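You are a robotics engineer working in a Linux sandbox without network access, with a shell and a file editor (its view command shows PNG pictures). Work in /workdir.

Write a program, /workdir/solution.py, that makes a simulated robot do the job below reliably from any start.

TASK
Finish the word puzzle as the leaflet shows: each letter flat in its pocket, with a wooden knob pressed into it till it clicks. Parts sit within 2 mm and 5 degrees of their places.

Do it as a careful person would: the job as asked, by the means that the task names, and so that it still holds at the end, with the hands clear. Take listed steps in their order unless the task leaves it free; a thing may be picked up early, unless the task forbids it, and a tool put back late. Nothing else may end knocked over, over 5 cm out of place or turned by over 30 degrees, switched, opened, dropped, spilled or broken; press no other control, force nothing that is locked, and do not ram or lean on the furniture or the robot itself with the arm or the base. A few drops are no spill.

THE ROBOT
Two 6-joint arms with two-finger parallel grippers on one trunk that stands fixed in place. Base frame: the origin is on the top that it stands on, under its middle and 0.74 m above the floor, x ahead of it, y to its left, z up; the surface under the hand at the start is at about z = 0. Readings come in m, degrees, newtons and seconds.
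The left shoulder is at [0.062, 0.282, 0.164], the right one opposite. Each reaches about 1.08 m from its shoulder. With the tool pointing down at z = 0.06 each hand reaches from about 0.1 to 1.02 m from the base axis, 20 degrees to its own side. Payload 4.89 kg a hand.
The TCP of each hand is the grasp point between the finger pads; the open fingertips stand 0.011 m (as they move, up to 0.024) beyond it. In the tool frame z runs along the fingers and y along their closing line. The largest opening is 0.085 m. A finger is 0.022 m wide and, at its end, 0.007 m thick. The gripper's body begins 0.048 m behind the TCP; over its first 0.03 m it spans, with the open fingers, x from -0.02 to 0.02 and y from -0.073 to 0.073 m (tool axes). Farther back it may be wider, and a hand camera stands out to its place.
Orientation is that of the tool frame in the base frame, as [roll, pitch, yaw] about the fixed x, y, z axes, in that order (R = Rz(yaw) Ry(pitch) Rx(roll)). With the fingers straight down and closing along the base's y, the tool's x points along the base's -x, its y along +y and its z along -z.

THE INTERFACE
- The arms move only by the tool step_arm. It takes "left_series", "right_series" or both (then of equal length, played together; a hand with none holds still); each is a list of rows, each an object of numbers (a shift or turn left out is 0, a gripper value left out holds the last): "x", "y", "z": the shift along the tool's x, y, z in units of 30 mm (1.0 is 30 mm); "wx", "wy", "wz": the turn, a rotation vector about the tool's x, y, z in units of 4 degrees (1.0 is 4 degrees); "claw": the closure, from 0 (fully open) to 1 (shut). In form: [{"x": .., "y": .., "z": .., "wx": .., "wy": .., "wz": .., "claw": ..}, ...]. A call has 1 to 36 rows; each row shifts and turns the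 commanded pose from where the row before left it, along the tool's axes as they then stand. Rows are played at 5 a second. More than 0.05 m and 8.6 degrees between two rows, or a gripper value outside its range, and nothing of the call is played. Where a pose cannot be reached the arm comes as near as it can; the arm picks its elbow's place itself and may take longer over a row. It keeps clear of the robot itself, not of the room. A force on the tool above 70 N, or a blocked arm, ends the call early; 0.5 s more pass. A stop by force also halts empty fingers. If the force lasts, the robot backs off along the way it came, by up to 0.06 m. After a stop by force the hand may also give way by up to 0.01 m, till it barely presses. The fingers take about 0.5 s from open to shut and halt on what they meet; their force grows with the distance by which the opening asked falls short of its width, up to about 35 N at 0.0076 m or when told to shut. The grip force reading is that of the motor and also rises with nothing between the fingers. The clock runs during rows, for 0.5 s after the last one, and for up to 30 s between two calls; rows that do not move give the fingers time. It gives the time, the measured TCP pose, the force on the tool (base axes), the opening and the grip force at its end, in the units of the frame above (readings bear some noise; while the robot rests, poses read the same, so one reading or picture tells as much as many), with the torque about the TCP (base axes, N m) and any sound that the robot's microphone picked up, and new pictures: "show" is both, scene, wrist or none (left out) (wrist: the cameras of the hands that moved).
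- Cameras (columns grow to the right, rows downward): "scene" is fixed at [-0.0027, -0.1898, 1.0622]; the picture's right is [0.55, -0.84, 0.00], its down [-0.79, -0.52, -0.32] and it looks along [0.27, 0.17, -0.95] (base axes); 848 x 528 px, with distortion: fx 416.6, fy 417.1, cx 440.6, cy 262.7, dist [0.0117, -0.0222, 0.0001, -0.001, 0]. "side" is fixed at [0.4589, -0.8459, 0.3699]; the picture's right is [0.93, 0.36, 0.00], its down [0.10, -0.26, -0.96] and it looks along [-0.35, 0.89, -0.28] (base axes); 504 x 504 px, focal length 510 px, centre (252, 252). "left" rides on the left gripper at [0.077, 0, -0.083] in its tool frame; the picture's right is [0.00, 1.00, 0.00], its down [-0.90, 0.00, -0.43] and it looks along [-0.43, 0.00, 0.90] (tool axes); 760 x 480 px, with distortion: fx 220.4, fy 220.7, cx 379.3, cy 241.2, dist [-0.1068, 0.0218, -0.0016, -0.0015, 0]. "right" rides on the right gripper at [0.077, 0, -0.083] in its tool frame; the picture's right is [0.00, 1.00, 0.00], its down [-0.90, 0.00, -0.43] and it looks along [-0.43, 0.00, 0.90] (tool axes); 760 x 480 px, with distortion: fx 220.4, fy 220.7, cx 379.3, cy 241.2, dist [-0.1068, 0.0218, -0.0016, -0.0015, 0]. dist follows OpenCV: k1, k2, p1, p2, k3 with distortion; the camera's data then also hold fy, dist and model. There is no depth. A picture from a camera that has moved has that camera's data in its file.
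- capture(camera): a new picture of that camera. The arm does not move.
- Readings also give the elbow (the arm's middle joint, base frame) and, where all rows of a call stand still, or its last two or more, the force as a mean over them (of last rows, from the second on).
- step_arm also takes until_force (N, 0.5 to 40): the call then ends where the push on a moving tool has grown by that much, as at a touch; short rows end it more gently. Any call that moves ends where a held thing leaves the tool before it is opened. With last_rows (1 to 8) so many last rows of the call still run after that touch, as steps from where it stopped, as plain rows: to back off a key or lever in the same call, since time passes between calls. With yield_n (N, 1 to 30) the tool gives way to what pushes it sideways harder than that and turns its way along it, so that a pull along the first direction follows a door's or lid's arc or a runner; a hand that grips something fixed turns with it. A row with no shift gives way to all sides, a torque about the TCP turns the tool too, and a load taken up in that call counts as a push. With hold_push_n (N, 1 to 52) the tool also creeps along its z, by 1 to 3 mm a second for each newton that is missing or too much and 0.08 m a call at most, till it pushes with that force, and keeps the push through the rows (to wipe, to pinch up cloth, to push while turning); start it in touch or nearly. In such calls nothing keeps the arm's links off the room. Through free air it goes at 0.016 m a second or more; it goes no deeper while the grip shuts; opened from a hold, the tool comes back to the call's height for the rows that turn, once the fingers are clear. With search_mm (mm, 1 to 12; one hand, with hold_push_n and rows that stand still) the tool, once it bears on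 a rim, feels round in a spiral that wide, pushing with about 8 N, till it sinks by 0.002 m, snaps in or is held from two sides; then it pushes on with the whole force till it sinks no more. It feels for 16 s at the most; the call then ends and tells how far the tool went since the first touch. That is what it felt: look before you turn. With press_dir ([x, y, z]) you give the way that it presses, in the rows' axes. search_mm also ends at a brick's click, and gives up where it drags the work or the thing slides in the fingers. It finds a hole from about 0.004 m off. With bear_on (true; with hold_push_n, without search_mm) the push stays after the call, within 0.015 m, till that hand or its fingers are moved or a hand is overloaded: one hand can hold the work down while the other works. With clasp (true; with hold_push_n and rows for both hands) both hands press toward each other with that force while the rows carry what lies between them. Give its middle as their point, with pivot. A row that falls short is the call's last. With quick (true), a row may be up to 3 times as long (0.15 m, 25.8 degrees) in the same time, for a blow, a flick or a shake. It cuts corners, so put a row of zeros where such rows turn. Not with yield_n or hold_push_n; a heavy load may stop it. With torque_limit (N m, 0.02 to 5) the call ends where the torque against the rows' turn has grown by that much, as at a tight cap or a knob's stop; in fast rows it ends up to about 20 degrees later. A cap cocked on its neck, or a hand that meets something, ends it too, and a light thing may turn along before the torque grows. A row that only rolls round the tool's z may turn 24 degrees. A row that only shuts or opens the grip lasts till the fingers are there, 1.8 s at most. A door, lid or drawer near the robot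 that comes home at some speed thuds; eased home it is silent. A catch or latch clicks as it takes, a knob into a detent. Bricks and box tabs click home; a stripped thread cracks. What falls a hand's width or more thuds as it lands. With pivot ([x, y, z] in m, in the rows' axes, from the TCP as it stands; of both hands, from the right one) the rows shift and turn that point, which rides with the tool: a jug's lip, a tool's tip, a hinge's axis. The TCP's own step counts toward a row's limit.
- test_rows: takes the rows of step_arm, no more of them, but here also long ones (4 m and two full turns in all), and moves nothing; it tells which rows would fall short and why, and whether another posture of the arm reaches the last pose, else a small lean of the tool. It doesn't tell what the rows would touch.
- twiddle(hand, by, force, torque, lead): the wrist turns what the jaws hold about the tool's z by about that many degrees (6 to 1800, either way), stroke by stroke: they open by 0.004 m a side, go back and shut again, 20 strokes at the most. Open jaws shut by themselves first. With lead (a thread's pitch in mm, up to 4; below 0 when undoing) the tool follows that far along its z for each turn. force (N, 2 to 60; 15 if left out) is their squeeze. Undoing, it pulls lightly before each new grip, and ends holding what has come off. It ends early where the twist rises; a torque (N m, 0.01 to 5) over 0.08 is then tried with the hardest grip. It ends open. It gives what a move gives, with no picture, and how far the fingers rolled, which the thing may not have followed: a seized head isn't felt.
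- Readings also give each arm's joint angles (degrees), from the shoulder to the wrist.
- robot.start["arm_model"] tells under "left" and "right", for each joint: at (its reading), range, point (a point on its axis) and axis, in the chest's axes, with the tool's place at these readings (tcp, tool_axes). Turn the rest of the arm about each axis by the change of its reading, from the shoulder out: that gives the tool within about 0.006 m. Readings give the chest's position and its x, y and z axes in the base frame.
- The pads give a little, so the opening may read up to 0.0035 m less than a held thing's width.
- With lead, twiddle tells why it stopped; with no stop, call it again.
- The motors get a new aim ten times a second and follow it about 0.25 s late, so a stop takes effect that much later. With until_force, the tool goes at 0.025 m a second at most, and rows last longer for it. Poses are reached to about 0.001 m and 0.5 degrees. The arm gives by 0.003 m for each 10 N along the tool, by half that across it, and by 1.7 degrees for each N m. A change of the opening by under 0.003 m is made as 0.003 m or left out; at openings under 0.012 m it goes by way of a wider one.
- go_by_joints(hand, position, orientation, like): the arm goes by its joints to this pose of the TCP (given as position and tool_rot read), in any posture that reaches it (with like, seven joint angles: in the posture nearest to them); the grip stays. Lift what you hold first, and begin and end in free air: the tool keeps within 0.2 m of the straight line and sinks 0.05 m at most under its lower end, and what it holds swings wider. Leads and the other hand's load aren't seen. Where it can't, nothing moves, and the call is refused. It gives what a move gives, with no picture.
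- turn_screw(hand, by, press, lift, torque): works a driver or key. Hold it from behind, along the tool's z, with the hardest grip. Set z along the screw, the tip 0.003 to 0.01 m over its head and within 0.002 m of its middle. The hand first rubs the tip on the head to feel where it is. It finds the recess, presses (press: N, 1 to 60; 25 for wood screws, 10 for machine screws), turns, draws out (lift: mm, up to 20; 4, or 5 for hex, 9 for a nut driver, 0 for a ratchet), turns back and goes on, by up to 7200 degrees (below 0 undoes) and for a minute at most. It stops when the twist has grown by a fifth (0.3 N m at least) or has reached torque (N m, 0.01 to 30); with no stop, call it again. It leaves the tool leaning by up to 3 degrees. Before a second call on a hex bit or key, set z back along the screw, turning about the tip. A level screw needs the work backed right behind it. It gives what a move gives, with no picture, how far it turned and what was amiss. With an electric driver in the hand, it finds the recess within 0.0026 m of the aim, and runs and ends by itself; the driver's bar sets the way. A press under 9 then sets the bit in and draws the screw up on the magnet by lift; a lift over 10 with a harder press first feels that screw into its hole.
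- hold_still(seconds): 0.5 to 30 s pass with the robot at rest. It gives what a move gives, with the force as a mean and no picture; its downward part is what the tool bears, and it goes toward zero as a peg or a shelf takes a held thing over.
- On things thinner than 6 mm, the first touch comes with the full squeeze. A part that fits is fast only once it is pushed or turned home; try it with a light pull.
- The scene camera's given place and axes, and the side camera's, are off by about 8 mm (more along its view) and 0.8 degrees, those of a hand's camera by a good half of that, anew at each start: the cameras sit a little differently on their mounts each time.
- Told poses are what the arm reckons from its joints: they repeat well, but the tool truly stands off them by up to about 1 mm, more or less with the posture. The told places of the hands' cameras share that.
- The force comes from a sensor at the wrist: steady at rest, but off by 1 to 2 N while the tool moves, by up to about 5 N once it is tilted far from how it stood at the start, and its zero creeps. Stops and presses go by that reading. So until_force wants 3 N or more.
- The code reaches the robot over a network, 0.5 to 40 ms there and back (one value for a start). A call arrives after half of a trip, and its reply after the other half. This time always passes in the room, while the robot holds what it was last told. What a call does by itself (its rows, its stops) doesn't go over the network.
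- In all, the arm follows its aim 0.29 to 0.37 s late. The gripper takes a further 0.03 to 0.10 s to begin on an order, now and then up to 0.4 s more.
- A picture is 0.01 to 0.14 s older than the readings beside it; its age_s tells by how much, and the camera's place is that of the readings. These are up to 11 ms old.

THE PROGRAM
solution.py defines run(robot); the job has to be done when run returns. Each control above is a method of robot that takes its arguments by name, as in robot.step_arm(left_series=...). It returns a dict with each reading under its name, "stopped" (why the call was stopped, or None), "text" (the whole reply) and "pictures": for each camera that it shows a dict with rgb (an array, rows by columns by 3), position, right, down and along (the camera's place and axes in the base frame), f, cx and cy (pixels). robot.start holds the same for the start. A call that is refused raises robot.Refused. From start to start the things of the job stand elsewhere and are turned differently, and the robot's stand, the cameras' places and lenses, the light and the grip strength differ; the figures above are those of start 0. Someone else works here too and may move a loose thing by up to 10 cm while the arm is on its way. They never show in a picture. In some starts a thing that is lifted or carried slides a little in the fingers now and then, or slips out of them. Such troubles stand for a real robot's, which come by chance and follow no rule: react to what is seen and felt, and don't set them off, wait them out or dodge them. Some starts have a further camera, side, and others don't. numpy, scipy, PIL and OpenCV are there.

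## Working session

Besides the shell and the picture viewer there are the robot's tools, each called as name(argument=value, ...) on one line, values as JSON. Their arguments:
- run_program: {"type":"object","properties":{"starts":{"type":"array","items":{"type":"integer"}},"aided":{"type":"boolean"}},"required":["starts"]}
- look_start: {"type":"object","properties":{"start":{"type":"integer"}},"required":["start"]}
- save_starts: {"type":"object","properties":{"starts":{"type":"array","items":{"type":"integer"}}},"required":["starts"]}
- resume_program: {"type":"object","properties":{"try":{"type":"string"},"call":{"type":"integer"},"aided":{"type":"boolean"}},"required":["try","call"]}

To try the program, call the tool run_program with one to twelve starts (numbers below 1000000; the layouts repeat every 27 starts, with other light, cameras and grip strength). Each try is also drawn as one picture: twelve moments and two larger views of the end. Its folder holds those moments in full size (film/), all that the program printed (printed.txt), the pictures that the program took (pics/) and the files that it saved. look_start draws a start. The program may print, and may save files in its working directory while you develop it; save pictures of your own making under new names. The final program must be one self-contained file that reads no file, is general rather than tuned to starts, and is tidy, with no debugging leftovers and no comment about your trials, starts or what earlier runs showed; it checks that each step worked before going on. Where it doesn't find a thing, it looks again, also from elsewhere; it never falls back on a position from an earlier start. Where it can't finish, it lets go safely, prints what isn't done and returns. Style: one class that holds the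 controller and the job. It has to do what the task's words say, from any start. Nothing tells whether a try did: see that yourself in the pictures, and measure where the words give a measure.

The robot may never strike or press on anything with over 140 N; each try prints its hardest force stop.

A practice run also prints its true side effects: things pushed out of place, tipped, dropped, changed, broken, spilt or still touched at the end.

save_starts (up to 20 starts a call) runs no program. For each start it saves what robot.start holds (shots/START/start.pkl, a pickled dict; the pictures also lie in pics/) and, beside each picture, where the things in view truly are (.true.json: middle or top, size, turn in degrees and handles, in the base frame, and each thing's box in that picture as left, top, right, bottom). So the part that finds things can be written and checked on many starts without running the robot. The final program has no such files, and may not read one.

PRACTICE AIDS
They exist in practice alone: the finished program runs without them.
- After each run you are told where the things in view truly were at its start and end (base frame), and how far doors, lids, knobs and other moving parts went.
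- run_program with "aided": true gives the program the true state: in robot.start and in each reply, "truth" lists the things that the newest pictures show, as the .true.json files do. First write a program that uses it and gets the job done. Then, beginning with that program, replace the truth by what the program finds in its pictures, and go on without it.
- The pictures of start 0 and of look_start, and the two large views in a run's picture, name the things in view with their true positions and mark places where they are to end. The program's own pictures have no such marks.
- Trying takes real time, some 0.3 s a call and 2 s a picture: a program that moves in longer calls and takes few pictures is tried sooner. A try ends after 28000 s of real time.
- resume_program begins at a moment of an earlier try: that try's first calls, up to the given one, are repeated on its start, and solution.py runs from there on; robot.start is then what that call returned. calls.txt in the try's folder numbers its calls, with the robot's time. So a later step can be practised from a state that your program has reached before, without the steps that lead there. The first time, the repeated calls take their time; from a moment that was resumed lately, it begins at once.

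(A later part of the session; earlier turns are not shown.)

```bash
cd /workdir && cat src/c_camera.py src/d_find.py
```

```text
# ---------------------------------------------------------------- pictures

# Log ratios red/green and green/blue against the table top; then where the likeness ramps up and down, as shares
# of that colour: from grey toward it, beyond it, and aside from it.
COLOURS = {"P": ((1.05, -0.08), (0.3, 0.65), (2.0, 3.0), (0.25, 0.45)),
           "L": ((0.17, 1.1), (0.4, 0.7), (2.0, 3.0), (0.15, 0.3)),
           "A": ((-0.58, 0.63), (0.25, 0.65), (2.0, 3.0), (0.3, 0.55)),
           "Y": ((-0.37, -0.65), (0.25, 0.65), (2.0, 3.0), (0.3, 0.55)),
           "wood": ((0.14, 0.21), (0.25, 0.62), (1.7, 2.2), (0.28, 0.52)),
           "brown": ((0.28, 0.2), (0.3, 0.7), (1.6, 2.0), (0.25, 0.45))}
BALL = unit(np.delete(grid([-1, 0, 1], [-1, 0, 1], [-1, 0, 1]), 13, 0))


def ramp(value, start, end):
    return np.clip((value - start) / (end - start), 0, 1)


def make_view(picture, camera):
    """A picture with its camera's data, and a mask of where it is open to the table."""
    red, green, blue = cv2.split(cv2.GaussianBlur(np.log(picture["rgb"].astype(np.float32) + 4), (0, 0), 0.7))
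    return Record(told=from_axes(np.array(picture["position"]), unit(picture["right"]), unit(picture["along"])),
                  focal=np.array([picture["f"], picture.get("fy", picture["f"])]), camera=camera, layers={},
                  centre=np.array([picture["cx"], picture["cy"]]), distortion=picture.get("dist", np.zeros(5)),
                  tint=np.dstack([red - green, green - blue]), light=(red + green + blue) / 3,
                  open=np.pad(np.ones_like(red)[2:-2, 2:-2], 2))


def cover(view, pieces):
    """A view without what convex pieces, each given by its corners, hide in it."""
    mask, eye = np.ones_like(view.open), eye_pose(view)
    for piece in pieces:
        ahead = piece[unit(piece - place(eye)) @ eye[:3, 2] > 0.3]
        if len(ahead) > 2:
            cv2.fillConvexPoly(mask, cv2.convexHull(project(view, ahead).astype(np.int32)), 0)
    return altered(view, open=view.open * cv2.erode(mask, np.ones((5, 5))))


def capsule_pieces(body, some):
    balls = np.linspace(body.a[some], body.b[some], 5, axis=1)[:, :, None] + body.radius[some, None, None, None] * BALL
    return list(np.concatenate([balls[:, :-1], balls[:, 1:]], 2).reshape(-1, 2 * len(BALL), 3))


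def solid_pieces(body):
    corners = grid([0, 1], [0, 1], [-1, 2])
    return [carried(body.pose, (cell + corners * 2 / 3) * (body.half + body.rounding))
            for cell in grid([-1, -1 / 3, 1 / 3], [-1, -1 / 3, 1 / 3], [-1 / 3])]


def eye_pose(view):
    """Where the camera of a view stood: its told pose, corrected by its calibration."""
    return view.told @ view.camera.correction


def project(view, points):
    """Pixel (column, row) of base-frame points; far outside the picture for those behind the camera."""
    pose = eye_pose(view)
    local = (points - place(pose)) @ pose[:3, :3]
    x, y = np.moveaxis(local[..., :2] / np.maximum(local[..., 2:], 1e-4), -1, 0)
    k1, k2, p1, p2, k3 = view.distortion
    rr = np.minimum(x * x + y * y, 100.0)
    gain = 1 + rr * (k1 + rr * (k2 + rr * k3))
    bent = vec(x * gain + 2 * p1 * x * y + p2 * (rr + 2 * x * x), y * gain + p1 * (rr + 2 * y * y) + 2 * p2 * x * y)
    return np.clip(bent * view.focal + view.centre, -1e4, 1e4).astype(np.float32)


def plane(centre, half, step):
    """A level grid (nx, ny, 3) about a point."""
    x, y = (np.arange(-round(size / step), round(size / step) + 1) * step for size in np.broadcast_to(half, 2))
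    return centre + vec(x[:, None], y, 0)


def table_tint(views, points):
    """The commonest tint over points of the table: the white balance of a camera."""
    seen = [(view, project(view, points)) for view in views]
    tints = np.concatenate([sample(view.tint, pixels)[sample(view.open, pixels) > 0.9] for view, pixels in seen])
    tint = np.median(tints, 0)
    for radius in (0.15, 0.1, 0.06):
        tint = np.median(tints[length(tints - tint) < radius], 0)
    return tint


def layers(view, colour):
    """How like a colour each pixel is, and an image that is higher on things of that colour than round them."""
    if colour not in view.layers:
        (a, b), toward, beyond, aside = COLOURS[colour]
        share, off = cv2.split(cv2.transform(view.tint - view.camera.white.astype(np.float32),
                                             np.array([[a, b], [b, -a]]) / (a * a + b * b)))
        off = np.abs(cv2.GaussianBlur(off, (0, 0), 1.2))
        field = like = ramp(share, *toward) * (1 - ramp(share, *beyond)) * (1 - ramp(off, *aside))
        if colour == "wood":
            field = ramp(share, *toward) * (1 - ramp(off, 0.8, 1.5)) + view.light
        view.layers[colour] = like, field - view.light * (colour == "brown")
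    return view.layers[colour]


# ---------------------------------------------------------------- finding and fitting things

SOFT_SLOPE = {"wood": 20.0}


def backdrop(view, points, board):
    """How far outside the wood of the board's top the line of sight through a point ends."""
    eye = place(eye_pose(view))
    ends = eye + (points - eye) * (BOARD_TOP - eye[2]) / (points[..., 2:] - eye[2])
    return outline_gap(SHAPES["board"], carried(inverse(board), ends))


def evidence(views, measure, points):
    """The mean over views of measure(view, pixels) on a level grid, the nearer and steeper views counting more."""
    total, weights = 0.0, 1e-6
    for view in views:
        pixels, sight = project(view, points), place(eye_pose(view)) - points
        weight = (sample(view.open, pixels) * (sight[..., 2] / dot(sight, sight)) ** 3)[..., None]
        total, weights = total + weight * measure(view, pixels), weights + weight
    return np.float32(total / weights)


def saturated_slope(values, step, soft):
    slope = np.dstack(np.gradient(cv2.GaussianBlur(values, (0, 0), 0.6), step))
    return slope / (length(slope)[..., None] + soft)


def peaks(scores, spacing, least, count):
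    """Indices of the highest cells of a grid that top all those within a spacing."""
    window = np.ones((2 * int(spacing) + 1,) * 2)
    cells = np.argwhere((scores >= cv2.dilate(scores, window)) & (scores > least))
    return sorted(map(tuple, cells), key=lambda cell: -scores[cell])[:count]


def edges(view, shape, pose, reach):
    """For the contour points that a view shows: how far out the nearest edge lies, and how clear it is."""
    eye = place(eye_pose(view))
    points, normals = contour(shape, pose, eye)
    pixel = length(points - eye) / view.focal[0]
    spacing = np.maximum(reach, 1.5 * pixel)[:, None] / 8
    steps = np.arange(-10, 11)
    across = points[:, None] + (spacing * steps)[..., None] * normals[:, None]
    pixels = project(view, across)
    profile = sample(layers(view, shape.colour)[1], pixels, cv2.INTER_CUBIC)
    slope = (profile[:, :-4] + profile[:, 1:-3] - profile[:, 3:-1] - profile[:, 4:]) / (6 * spacing)
    usable = np.ones(slope.shape, bool)
    if shape.board is not None:
        gap = backdrop(view, across, shape.board)
        inward, gap = gap[:, :-4] - gap[:, 4:] > 1.2 * spacing, gap[:, 2:-2] / pixel[:, None]
        usable = (np.abs(gap) > 3.3) | inward
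        slope = cv2.GaussianBlur(slope * usable, (1, 5), 1.2)
        slope = np.where(gap < -3.3, np.abs(slope), slope * usable)
    slope, steps = np.maximum(slope, 0), steps[2:-2]
    clear = slope / (slope + SOFT_SLOPE.get(shape.colour, 60.0))
    peak = (clear * (1 - 0.3 * (steps / 8) ** 2)).argmax(1)
    near = slope ** 3 * (np.abs(steps - steps[peak, None]) <= np.maximum(1.3 * pixel[:, None] / spacing, 1))
    offset = dot(near, steps) / (near.sum(1) + 1e-9) * spacing[:, 0]
    shown = (sample(view.open, pixels[:, 7:14]).min(1) > 0.9) & usable[:, 8]
    return Record(points=points[shown], normals=normals[shown], pixel=pixel[shown], offset=offset[shown],
                  clear=clear[np.arange(len(peak)), peak][shown], support=clear[shown, 6:11].max(1), share=shown.mean())


def lever(pose, points, normals):
    """How a twist in a pose's axes moves points along their normals."""
    return np.c_[normals @ pose[:3, :3], np.cross(points - place(pose), normals) @ pose[:3, :3] * np.radians(1)]


FLAT = np.array([0.03, 0.03, 1e-6, 1e-3, 1e-3, 20.0])
LOOSE = np.array([0.01, 0.01, 0.01, 1e-3, 20.0, 30.0])
RESTING = np.array([0.01, 0.01, 0.3 * MM, 1e-3, 1.0, 30.0])
ASKEW = np.array([0.01, 0.01, 0.01, 10.0, 10.0, 10.0])
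NEAR_FLAT = np.array([2 * MM, 2 * MM, 1e-6, 1e-3, 1e-3, 2.0])
NEAR_LYING = np.array([0.7 * MM, 0.7 * MM, 0.05 * MM, 1e-3, 0.2, 3.0])
STANDING = np.array([2 * MM, 0.5 * MM, 0.5 * MM, 1e-3, 3.0, 3.0])
BOARD_PLAY = np.array([0.2 * MM, 0.2 * MM, 1e-6, 1e-3, 1e-3, 0.1])
HELD = np.array([[MM, MM, 0.1 * MM, 0.3, 0.3, 2.0], [0.3 * MM, 0.3 * MM, 0.1 * MM, 1e-3, 0.5, 1.0]])
MOUNTING = np.array([0.005, 0.005, 0.005, 0.6, 0.6, 0.6])


def fit(views, shape, pose, freedom, reaches=(4, 3, 2, 1.5, 1.5), calibrate=False):
    """A pose moved onto the edges in the views, each of its six ways about as far as its freedom allows.

    With calibrate, the correction of the views' camera is fitted along with it.
    """
    camera, start = views[0].camera, pose
    spread = np.r_[freedom, MOUNTING if calibrate else np.full(6, 1e-9)]
    for reach in reaches:
        moved = np.r_[to_twist(inverse(start) @ pose), to_twist(camera.correction) * calibrate] / spread
        rows, offsets, weights, scales = [], [], [], []
        for view in views:
            seen = edges(view, shape, pose, reach * MM)
            rows.append(np.c_[lever(pose, seen.points, seen.normals), -lever(eye_pose(view), seen.points, seen.normals)])
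            offsets.append(seen.offset)
            weights.append(seen.clear ** 2 / seen.pixel ** 2 * 2)
            scales.append(np.maximum(seen.pixel * 0.7, reach * MM / 4))
        rows, offsets, weights, scales = (np.concatenate(a) for a in (rows, offsets, weights, scales))
        rows, change = rows * spread, np.zeros(12)
        for _ in range(4):
            trust = weights / (1 + ((offsets - rows @ change) / (scales * 2)) ** 2) ** 2
            change = np.linalg.solve((rows.T * trust) @ rows + np.eye(12), (rows.T * trust) @ offsets - moved)
        pose = pose @ from_twist(change[:6] * spread[:6])
        if calibrate:
            camera.correction = camera.correction @ from_twist(change[6:] * spread[6:])
    return pose


def agreement(views, shape, pose):
    """From 0 to 1, how well the views bear a pose out, the nearer ones counting more."""
    score, total = 0.0, 1e-9
    for view in views:
        seen = edges(view, shape, pose, 1.5 * MM)
        if seen.share > 0.3:
            inside = project(view, seen.points - seen.normals * 2.2 * MM)
            weight = seen.share / seen.pixel.mean() ** 3
            score += weight * (seen.support * sample(layers(view, shape.colour)[0], inside)).mean()
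            total += weight
    return score / total


def find_flat(views, shape, centre, half, step, turn_step=10):
    """The likeliest (agreement, pose) of a flat thing that lies within a half size of a point."""
    def measure(view, pixels):
        like, field = (sample(layer, pixels) for layer in layers(view, shape.colour))
        return np.dstack([saturated_slope(field, step, 60.0), like])

    points, angles = plane(centre + shape.top * UP, half, step), np.arange(0, 360, turn_step)
    slope_x, slope_y, like = cv2.split(evidence(views, measure, points))
    rim = sum(length(loop - np.roll(loop, 1, 0)).sum() for loop in shape.loops)
    image = (like - 1) / stencil(shape.loops, 0, step).sum()
    image -= (np.gradient(slope_x, axis=0) + np.gradient(slope_y, axis=1)) * step / rim
    scores = np.array([cv2.filter2D(image, -1, stencil(shape.loops, angle, step), borderType=cv2.BORDER_REPLICATE)
                       for angle in angles])
    poses = [fit(views, shape, frame(points[i, j] - shape.top * UP, angles[scores[:, i, j].argmax()]), FLAT)
             for i, j in peaks(scores.max(0), 6 * MM / step, -0.4, 3)]
    return best([(0.0, frame(centre))] + [(agreement(views, shape, pose), pose) for pose in poses])


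def hand_pieces(opening):
    """Convex pieces, in the tool's axes, that cover what a hand's camera sees of that hand."""
    half, tip, across = opening / 2, fingertip(opening), [-0.0125, 0.0125]
    pad = grid([-PAD_HALF_WIDTH, PAD_HALF_WIDTH], [half, half + 0.008], [tip, tip - 0.038])
    link = np.r_[grid(across, [half, half + 0.032], [tip - 0.04]), grid([-0.02, 0.02], [0.004, 0.06 + 0.8 * half], [-0.085])]
    body = np.r_[grid([-0.02, 0.02], [-0.025, 0.025], [-0.052]), grid([-0.038, 0.038], [-0.04, 0.04], [-0.08])]
    return [body] + [piece * [1, side, 1] for piece in (pad, link) for side in (-1, 1)]


def best(rated_poses):
    return max(rated_poses, key=lambda pair: pair[0])


def afloat(points, solids):
    """From 0 to 1, how far a thing with these points is from resting on the table or on flat things."""
    return ramp(abs(solid_gap(points, solids + [TABLE]).min()), 2 * MM, 8 * MM)


def find_part(views, thing, board, solids):
    """(agreement, pose) of a letter or the block near where it was: flat, in its pocket, on the board or propped up."""
    shape, floor = SHAPES[thing.name], middle(thing) * [1, 1, 0]
    by_board = thing.name in WORD and outline_gap(SHAPES["base"], carried(inverse(board), floor[None]))[0] < 0.05

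    def rated(pose, doubt, shape=shape):
        return agreement(views, shape, pose) - doubt - afloat(carried(pose, points_of(thing.name)), solids), pose

    found = [rated(fit(views, shape, frame(place(thing.pose) * [1, 1, 0], yaw(thing.pose)), FLAT), 0.0)]
    if by_board:
        found.append(rated(fit(views, SEATED[thing.name], board @ POCKET[thing.name], NEAR_FLAT), -0.03, SEATED[thing.name]))
    if best(found)[0] < 0.6:
        found += [rated(find_flat(views, shape, floor + level * UP, 0.13, 2.5 * MM)[1], 0.05)
                  for level in (0.0, BOARD_TOP)[:1 + by_board]]
    if thing.name in WORD:
        found += [rated(fit(views, shape, pose, ASKEW, (6, 5, 4, 3, 2, 1.5)), 0.08) for _, pose in found]
    return best(found)


def knob_spots(views, board, solids, centre, half, step):
    """(strength, point) of the wood-coloured spots with edges that the board does not account for, best first."""
    def measure(view, pixels):
        like, field = (sample(layer, pixels) for layer in layers(view, "wood"))
        blur = np.maximum(length(points - place(eye_pose(view))) / view.focal[0], step)
        apart = np.abs(backdrop(view, points, board)) > 2.5 * blur
        edged = ramp(length(saturated_slope(field, step, 30.0)), 0.25, 0.75) * cv2.GaussianBlur(like, (0, 0), 1.0)
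        return np.dstack([edged * apart, apart])

    points = plane(centre * [1, 1, 0], half, step)
    points[..., 2] = cv2.GaussianBlur(ground(points, solids, -2 * MM), (0, 0), 4 * MM / step) + 7 * MM
    edged, apart = cv2.split(cv2.GaussianBlur(evidence(views, measure, points), (0, 0), 5.5 * MM / step))
    strength = edged / (apart + 0.2)
    return [(strength[cell], points[cell]) for cell in peaks(strength, 9 * MM / step, 0.22, 10)]


def fit_knob(views, shape, solids, spot):
    """(agreement, pose) of a knob at a spot: lying on what is under it, or else propped up or standing."""
    def rated(pose, doubt=0.0):
        return agreement(views, shape, pose) - doubt - 0.5 * afloat(carried(pose, KNOB_POINTS), solids), pose

    def lying(pose, reaches):
        return fit(views, shape, rested(pose, solids), RESTING, reaches)

    guesses = [lying(frame(spot - 7 * MM * heading(angle), angle), (6, 4, 3)) for angle in range(0, 360, 30)]
    guesses.sort(key=lambda pose: -rated(pose)[0])
    found = [rated(lying(lying(pose @ frame(vec(slide * MM, 0, 0)), (2, 2)), (1.5, 1.5)))
             for pose in guesses[:3] for slide in (-6, -3, 0, 3, 6)]
    found += [rated(fit(views, shape, pose, LOOSE), 0.06) for pose in guesses[:3]]
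    floor = spot * [1, 1, 0] + ground(spot[None], solids) * UP
    found += [rated(fit(views, shape, frame(floor + height * UP, 0, dip), LOOSE), 0.1)
              for height, dip in ((5 * MM, -90), (19 * MM, 90))]
    return best(found)


def same_knob(pose, other):
    return solid_gap(carried(pose, vec([0, 7, 14], 0, 0) * MM), knob_solids(other)).min() < 0


def find_knobs(views, board, solids, centre, half):
    """Poses of the knobs within a half size of a point."""
    spots = knob_spots(views, board, solids, centre, half, 1.2 * MM)
    found = [fit_knob(views, knob_shape(board), solids, spot) for _, spot in spots[:5]]
    poses = []
    for score, pose in sorted(found, key=lambda pair: -pair[0]):
        if score > 0.5 and not any(same_knob(pose, other) for other in poses):
            poses.append(pose)
    return poses


def find_tall(views, bands, centre, angles, count):
    """(score, pose) of tall things, known by level bands (height, outlines) in which all views show the same edges."""
    step, scores = 4 * MM, 0.0
    for height, loops in bands:
        points = plane(centre + height * UP, (0.55, 0.8), step)
        pixels = [project(view, points) for view in views]
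        shown = np.array([sample(view.open, at) for view, at in zip(views, pixels)])
        slopes = shown[..., None] * [saturated_slope(sample(view.light, at), step, 6.0) for view, at in zip(views, pixels)]
        shared = (dot(slopes.sum(0), slopes.sum(0)) - dot(slopes, slopes).sum(0)) / (shown.sum(0) ** 2 - shown.sum(0) + 2)
        stencils = [stencil(loops, angle, step) for angle in angles]
        scores = scores + np.array([cv2.filter2D(np.float32(shared), -1, band / band.sum() / len(bands),
                                                 borderType=cv2.BORDER_CONSTANT) for band in stencils])
    return [(scores[:, i, j].max(), frame(points[i, j] * [1, 1, 0], angles[scores[:, i, j].argmax()]))
            for i, j in peaks(scores.max(0), 0.2 / step, 0.0, count)]


def rectangle(half_x, half_y, x=0.0):
    return vec(x + half_x * np.array([1, -1, -1, 1]), half_y * np.array([1, 1, -1, -1]), 0)


def find_furniture(views, board):
    """Solids round the leaflet, which leans back behind the board, and the supply boxes to either side."""
    centre, slope = place(board) + [0.1, 0, 0], np.tan(np.radians(LEAFLET_SLOPE))
    bands = [(z, [rectangle(2.5 * MM, LEAFLET_HALF[1], z / slope)]) for z in np.arange(0.015, 0.25, 0.02)]
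    solids = [solid(foot @ frame(0 * UP, 0, -LEAFLET_SLOPE) @ frame(LEAFLET_HALF * [1, 0, -1]), LEAFLET_HALF + [0, 0.015, 0],
                    5 * MM) for _, foot in find_tall(views, bands, centre, np.arange(-36, 37, 2), 1)]
    for half in BOX_HALVES:
        rim = [rectangle(*half[:2] + 3 * MM), rectangle(*half[:2] - 3 * MM)]
        solids += [solid(shifted(foot, half[2] * UP), half, 8 * MM)
                   for score, foot in find_tall(views, [(2 * half[2], rim)], centre, np.arange(0, 180, 3), 6)
                   if score > 0.12 and abs(place(foot)[1] - centre[1]) > 0.38]
    return solids
```

```bash
cd /workdir && cat src/d_grips.py src/e_motion.py
```

```text
# ---------------------------------------------------------------- grips and plans

# Where the fingers take a letter: x and y of the middle between them, their closing direction, the width, a cost.
LETTER_GRIPS = {"P": [(14.9, 7.9, 0, 45.3, 0), (20.5, 7.9, 90, 49.25, 1), (3, 0, 90, 65, 2), (0, -26, 0, 15.5, 4)],
                "L": [(0, -3, 0, 15.5, 0), (0, 10, 0, 15.5, 2), (21, -24.75, 90, 15.5, 3), (3, 0, 90, 65, 1)],
                "A": [(3.14, -17.29, -22.84, 53.9, 0), (-3.14, -17.29, 22.84, 53.9, 0), (0, -24.75, 0, 57.2, 3),
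                      (10.4, 0, 112.84, 69.2, 2), (-10.4, 0, 67.16, 69.2, 2)],
                "Y": [(0, -17, 0, 15.5, 0), (0, 24.75, 0, 51.2, 3), (8.9, 0, 70.2, 68.1, 2), (-8.9, 0, -70.2, 68.1, 2)]}
# The same along a lying knob, by head, neck or end to end: x, the closing direction against its axis, width, cost.
KNOB_GRIPS = [(0, 90, 15, 0), (0, 70, 15, 2), (0, 110, 15, 2), (0, 50, 15, 4), (0, 130, 15, 4), (12, 90, 12, 2),
              (9, 0, 28.3, 3), (9, 12, 28.3, 5), (9, -12, 28.3, 5)]


def pinches(pose, contact, closing, width, cost, leans, acrosses, depths, least):
    """Grips on a thing at a pose, the pads' lowest corner going so deep below a point of contact given in its axes.

    The contact lies across from the pads' middle, and at least so far within their edges.
    """
    side, lean, across, depth, spare = grid([-90, 90], leans, np.array(acrosses) * MM, np.array(depths) * MM,
                                            np.array([12, 7, 4]) * MM).T
    point = carried(pose, contact[None] * MM)[0]
    depth = np.minimum(depth, point[2] - MM)
    back = (depth - (PAD_HALF_WIDTH + np.sign(lean) * across) * np.sin(np.radians(np.abs(lean)))) / np.cos(np.radians(lean))
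    hold = np.minimum(back, PAD_HALF_WIDTH - np.abs(across))
    tools = tool_frame(point, closing + side, lean) @ frame(vec(-across, 0, back - fingertip(width * MM)))
    cost = cost + np.abs(lean) / 25 + 4 * ramp(hold, 5 * MM, 0) + np.abs(across) / 0.01 + 2 * ramp(spare, 0.012, 0.004)
    grips = Record(tool=tools, held=inverse(tools) @ pose, width=width * MM + 0 * spare, opening=width * MM + spare, cost=cost)
    return chosen(grips, hold >= least * MM)


def chosen(grips, which):
    return Record(**{key: values[which] for key, values in vars(grips).items()})


def joined(sets):
    return Record(**{key: np.concatenate([vars(grips)[key] for grips in sets]) for key in vars(sets[0])})


def grips_on(thing, for_setting=False):
    """All the ways to take a thing; for setting a knob, only those that leave its peg free to go in."""
    pose = thing.pose
    if thing.name in WORD:
        return joined([pinches(pose, vec(x, y, 9.5), yaw(pose) + closing, width, cost, [0, 15, -15, 30, -30, 42, -42],
                               [0, 4.5, -4.5, 7.5, -7.5], [4.5], 2.5)
                       for x, y, closing, width, cost in LETTER_GRIPS[thing.name]])
    if for_setting:
        grips = pinches(pose, vec(0, 0, 0), yaw(pose) + 90, 15, 0, [38, 45, 52, 58], [-6.4], [6.4], 3.0)
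        grips.cost += np.abs(np.degrees(np.arccos(grips.held[:, 2, 0])) - 31) / 5
        return chosen(grips, grips.held[:, 2, 0] > 0.5)
    options = ([0, 20, -20, 40, -40, 52, -52], [0, 4, -4, 7.5, -7.5], [6, 4, 2.5, 1.5, 0.8], 0.7)
    if abs(dip_of(pose)) > 65:
        rolls = [pose @ from_twist(vec(0, 0, 0, roll, 0, 0)) for roll in range(0, 360, 30)]
        x, width = (0, 15) if dip_of(pose) > 0 else (12, 12)
        grips = joined([pinches(roll, vec(x, 0, 0), azimuth_of(roll[:3, 1]), width, 0, *options) for roll in rolls])
    else:
        grips = joined([pinches(pose, vec(x, 0, 0), yaw(pose) + closing, width, cost, *options)
                        for x, closing, width, cost in KNOB_GRIPS if closing == 90 or abs(dip_of(pose)) < 30])
    return chosen(grips, (frame(0 * UP, 0, LYING_DIP) @ inverse(grips.held))[:, 2, 2] < -0.55)


def tightness(spare):
    return 5 * ramp(spare, 3 * MM, 0)


def free_grips(hand, thing, others, for_setting=False):
    """The grips that a hand can come down to and close, past the other things, cheapest first."""
    grips = grips_on(thing, for_setting)
    grips = chosen(grips, room(hand, grips.tool, grips.width, others, [0.0]) > 0)
    spare = room(hand, grips.tool, grips.opening, others + solids_of(thing))
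    grips.cost = grips.cost + tightness(spare) + 1e3 * (spare <= 0)
    return chosen(grips, np.argsort(grips.cost)[:min((spare > 0).sum(), 300)])


def delivery(hand, grips, goals, goal_costs, others):
    """The cheapest (grip, number of a goal) by which a hand can set a thing down at one of these poses, or None."""
    tools = (goals @ inverse(grips.held)[:, None]).reshape(-1, 4, 4)
    grip, goal = np.divmod(np.arange(len(tools)), len(goals))
    cost = grips.cost[grip] + goal_costs[goal] + np.abs(joints_for(hand, tools) - joints_for(hand, grips.tool)[grip]) @ JOINT_COST
    order = np.argsort(cost)[:np.isfinite(cost).sum()]
    for start in range(0, min(len(order), 6000), 300):
        batch = order[start:start + 300]
        spare = room(hand, shifted(tools[batch], 6 * MM * UP), grips.opening[grip[batch]], others, [0.0, HOVER - 6 * MM])
        if (spare > 0).any():
            cheapest = batch[np.argmin(cost[batch] + tightness(spare) + 1e3 * (spare <= 0))]
            return chosen(grips, grip[cheapest]), goal[cheapest]
    return None


def drag(hand, knob, others):
    """(tool, stroke) by which the shut fingertips, set on a knob's head, roll it toward open table; or None."""
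    azimuth, turn, ahead = grid(np.arange(0, 360, 15), [0, 180], np.array([-5.5, -2, 2, 6]) * MM).T
    way, head = heading(azimuth), place(knob.pose)
    tools = tool_frame(head + HEAD_RADIUS * UP - ahead[:, None] * way, azimuth + turn) @ frame(-fingertip(0.0) * UP)
    strokes = 2 * (ahead[:, None] + 0.01) * way
    gain = solid_gap(head + 0.01 * way, others) - solid_gap(head, others) + 0.1 * ahead
    free = np.minimum(room(hand, tools, 0.0, others), room(hand, shifted(tools, strokes), 0.0, others)) > 0
    index = np.argmax(gain + free)
    return (tools[index], strokes[index]) if free[index] and gain[index] > 0 else None


def spare_places(thing, others):
    """Poses on bare table for a thing to wait at, and their costs."""
    spots = grid(np.arange(0.14, 0.5, 0.03), np.arange(-0.3, 0.31, 0.03), [0])
    rims = spots[:, None] + (0.02 if thing.name == "knob" else 0.04) * heading(np.arange(0, 360, 30)) + 5 * MM * UP
    gaps, way = solid_gap(rims, others).min(1), length(spots - middle(thing))
    costs = way / 0.15 + 6 * ramp(gaps, 0.05, 0.015) + 5 * ramp(spots[:, 0], 0.22, 0.1) + 5 * (way < 0.04)
    some = [i for i in np.argsort(costs) if gaps[i] > 0.015][:12]
    number, angle = grid(some, np.arange(0, 360, 30)).T
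    number = number.astype(int)
    if thing.name == "knob":
        return frame(spots[number] + HEAD_RADIUS * UP - 7 * MM * heading(angle), angle, LYING_DIP), costs[number]
    return frame(spots[number], angle) @ frame(-points_of(thing.name).mean(0) * [1, 1, 0]), costs[number]


# ---------------------------------------------------------------- the job

TOUCH = 5.0
SEAT = np.array([2.5 * MM, 2.5 * MM, 2 * MM, 2.5, 2.5, 4.0])
SURVEY = [(0.2, -0.17, 0.41, 12), (0.2, 0.08, 0.41, 12), (0.2, 0.31, 0.41, 12),
          (0.3, 0.31, 0.44, -30), (0.33, 0.08, 0.46, -30), (0.3, -0.17, 0.44, -30)]
BOARD_VIEWS = [(180, 0.06, 0.16, 0), (180, -0.06, 0.16, 0), (90, -0.03, 0.2, 0), (0, 0.0, 0.19, 20), (-60, 0.03, 0.2, 0)]


class WordPuzzle:
    """The controller and the job."""

    def __init__(self, robot):
        self.robot = robot
        self.readings = dict(robot.start)
        self.hand = "right"
        self.aim = {hand: self.tool(hand) for hand in MIRROR}
        self.opening = dict.fromkeys(MIRROR, FULL_OPENING)
        self.cameras = {hand: Record(correction=np.eye(4), white=None, board=None) for hand in MIRROR}
        self.held = None
        self.load = np.empty((0, 3))
        self.furniture = [solid(frame(vec(0.7, 0, 0)), [0.3, 1.0, 0.28])]
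        self.flats = {}
        self.knobs = []
        self.fixed = {}
        self.setbacks = 0
        self.random = np.random.default_rng(0)

    # ------------------------------------------------------------ readings and plain moves

    def tool(self, hand=None):
        hand = hand or self.hand
        axes = Rotation.from_euler("xyz", self.readings[f"{hand}_tool_rot"], degrees=True).as_matrix()
        return from_axes(np.array(self.readings[f"{hand}_position"]), axes[:, 0], axes[:, 2])

    def joints(self, hand=None):
        return np.delete(self.readings[f"{hand or self.hand}_joint angles"], 2)

    def width(self):
        return self.readings[f"{self.hand}_opening"]

    def send(self, rows, **options):
        reply = self.robot.step_arm(**{f"{self.hand}_series": rows}, **options)
        self.readings.update(reply)
        return reply

    def rows_along(self, path, stride=0.045):
        rows, pose = [], self.aim[self.hand]
        for goal in path:
            twist = to_twist(inverse(pose) @ goal)
            count = int(max(length(twist[:3]) / stride, length(twist[3:]) / 8.2)) + 1
            shift, turn = twist[:3] / count, twist[3:] / count
            for _ in range(count):
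                rows.append(dict(zip(("x", "y", "z", "wx", "wy", "wz"), np.r_[shift / 0.03, turn / 4].tolist())))
                shift = Rotation.from_rotvec(-turn, degrees=True).apply(shift)
            pose = goal
        return rows

    def play(self, path, stride=0.045, **options):
        """Runs the tool through poses; tells whether it came to the last one."""
        rows = self.rows_along(path, stride) + [{}, {}]
        rows[0]["claw"] = 1 - self.opening[self.hand] / FULL_OPENING
        stopped = any(self.send(rows[i:i + 36], **options)["stopped"] for i in range(0, len(rows), 36))
        error = to_twist(inverse(path[-1]) @ self.tool())
        astray = length(error[:3]) / (1.5 * MM) + length(error[3:]) / 2.0
        self.aim[self.hand] = self.tool() if stopped or astray > 1 else path[-1]
        return not stopped and astray < 5

    def settle(self, goal):
        """Takes out what a move left over."""
        for _ in range(3):
            error = to_twist(inverse(goal) @ self.tool())
            if length(error[:3]) < 0.4 * MM and length(error[3:]) < 0.3:
                return
            self.aim[self.hand] = self.tool()
            self.play([goal])

    def set_opening(self, opening):
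        self.opening[self.hand] = opening
        self.send([{"claw": 1 - opening / FULL_OPENING}])

    # ------------------------------------------------------------ keeping clear

    def travel_clearance(self, q):
        """Room to spare in postures for moving about, which keeps above all the small things."""
        opening, solids = max(self.opening[self.hand], self.width()), self.furniture + [TRAVEL_FLOOR]
        load = solid_gap(carried(arm_chain(self.hand, q).tool, self.load), solids).min(1, initial=1.0) - 2 * MM
        return np.minimum(clearance(self.hand, q, opening, solids, self.joints(OTHER[self.hand])), load)

    def route(self, goal):
        """Tool poses of a free way to a posture: straight by the joints, else over the top, else round about."""
        ends = np.array([self.joints(), goal])
        least = min(self.travel_clearance(ends).min(), 0) - MM
        tools = arm_chain(self.hand, ends).tool
        raised = [joints_for(self.hand, shifted(tools, np.maximum(level - place(tools)[:, 2:], 0) * UP))
                  for level in (0.0, 0.09, 0.13, 0.2, 0.3)]
        raised = [np.where(np.isnan(pair), ends, pair) for pair in raised]
        spread = np.array([25.0, 20.0, 25.0, 25.0, 15.0, 50.0])
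        detours = (np.insert(pair, 1, pair.mean(0) + self.random.normal(size=6) * spread * (0.3 + i / 200), 0)
                   for i, pair in zip(range(300), itertools.cycle(raised)))
        for way in itertools.chain(raised, detours):
            way = np.vstack([ends[0], np.clip(way, JOINT_LOW, JOINT_HIGH), ends[1]])
            q = np.concatenate(np.linspace(way[:-1], way[1:], 40, axis=1))
            tools = arm_chain(self.hand, q).tool
            turns = Rotation.from_matrix(tools[:, :3, :3])
            rows = np.cumsum(np.r_[0, np.maximum(length(np.diff(place(tools), axis=0)) / 0.042,
                                                 np.degrees((turns[:-1].inv() * turns[1:]).magnitude()) / 7.8)])
            marks = np.linspace(0, rows[-1], 2 * int(rows[-1]) + 3)
            q = vec(*(np.interp(marks, rows, column) for column in q.T))
            if self.travel_clearance(q).min() >= least:
                return arm_chain(self.hand, q[2::2]).tool
        return None

    def travel(self, goal):
        """Moves through free air to a posture; tells whether it got there."""
        path = self.route(goal)
        return path is not None and self.play(path)

    def rise(self, level=HOVER):
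        """Straight up, till the fingers and what they hold are above the small things."""
        for _ in range(3):
            lift = level - carried(self.tool(), np.r_[finger_points(self.width()), self.load])[:, 2].min()
            if lift < 3 * MM:
                return
            self.play([shifted(self.aim[self.hand], lift * UP)], stride=0.02)

    def lower(self, goal):
        """Gently down to a pose or to a touch; gives how far above that pose the tool has stopped."""
        last = np.inf
        while True:
            arrived = self.play([goal], stride=0.005, until_force=TOUCH)
            short = place(self.tool())[2] - place(goal)[2]
            if arrived or last - short < MM:
                return short
            last = short

    def park(self):
        if np.abs(self.joints() - PARKED).max() > 5:
            drawn_in = np.r_[min(self.joints()[0], 0.0), DRAWN_IN[1:]]
            if not (self.travel(drawn_in) and self.travel(PARKED)):
                raise RuntimeError(f"the {self.hand} arm cannot get out of the way")

    def take_turn(self, hand):
        """One arm works while the other is parked behind its shoulder."""
        if hand != self.hand:
            self.park()
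            self.hand = hand
            if np.abs(self.joints() - PARKED).max() <= 5:
                self.travel(DRAWN_IN)

    def go_to_any(self, tools, cost):
        """Travels to the cheapest of these tool poses that the arm can get to; gives its number, or None."""
        q = joints_for(self.hand, tools)
        cost = cost + np.abs(q - self.joints()) @ JOINT_COST
        order = np.argsort(cost)[:np.isfinite(cost).sum()]
        batches = (order[start:start + 100] for start in range(0, len(order), 100))
        free = (index for batch in batches for index in batch[self.travel_clearance(q[batch]) > MM])
        return next((index for index in itertools.islice(free, 0, 40, 8) if self.travel(q[index])), None)

    # ------------------------------------------------------------ looking

    def picture(self):
        view = make_view(self.robot.capture(camera=self.hand)["pictures"][self.hand], self.cameras[self.hand])
        pieces = [carried(self.tool(), piece) for piece in hand_pieces(self.width())] + capsule_pieces(MAST, np.s_[:])
        for hand in MIRROR:
            pieces += capsule_pieces(arm_capsules(hand, self.joints(hand), FULL_OPENING), np.s_[:5])
        return cover(view, pieces + [carried(knob.pose, KNOB_POINTS) for knob in self.fixed.values()])

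    def look_at(self, target, height, azimuths=np.arange(0, 360, 15), leans=(0, -20, 20, 40), apart_from=()):
        """A picture of a point from about that high above it, taken away from earlier views; None if none can be."""
        ring, bearing, lift, azimuth, lean = grid([0.03, 0.07, 0.13, 0.2], np.arange(0, 360, 45), [0, 0.035, 0.09],
                                                  azimuths, leans).T
        eyes = target + ring[:, None] * heading(bearing) + (height + lift)[:, None] * UP
        tools = tool_frame(eyes, azimuth, lean) @ frame(-CAMERA)
        sight = (unit(target - eyes)[:, None] @ tools[:, :3, :3])[:, 0]
        above_fingers = np.degrees(np.arctan2(sight[:, 0], sight[:, 2]))
        usable = (np.abs(above_fingers + 5) < 22) & (np.abs(sight[:, 1]) < 0.55)
        for body in (MAST, arm_capsules(OTHER[self.hand], self.joints(OTHER[self.hand]), FULL_OPENING)):
            usable &= (segment_gap(eyes[:, None], target, body.a, body.b) - body.radius).min(1) > 0.02
        for view in apart_from:
            usable &= length(eyes - place(view.told)) > 0.05
        cost = (ring + lift) / 0.03 + np.abs(lean) / 40
        self.opening[self.hand] = FULL_OPENING
        return None if self.go_to_any(tools[usable], cost[usable]) is None else self.picture()
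```

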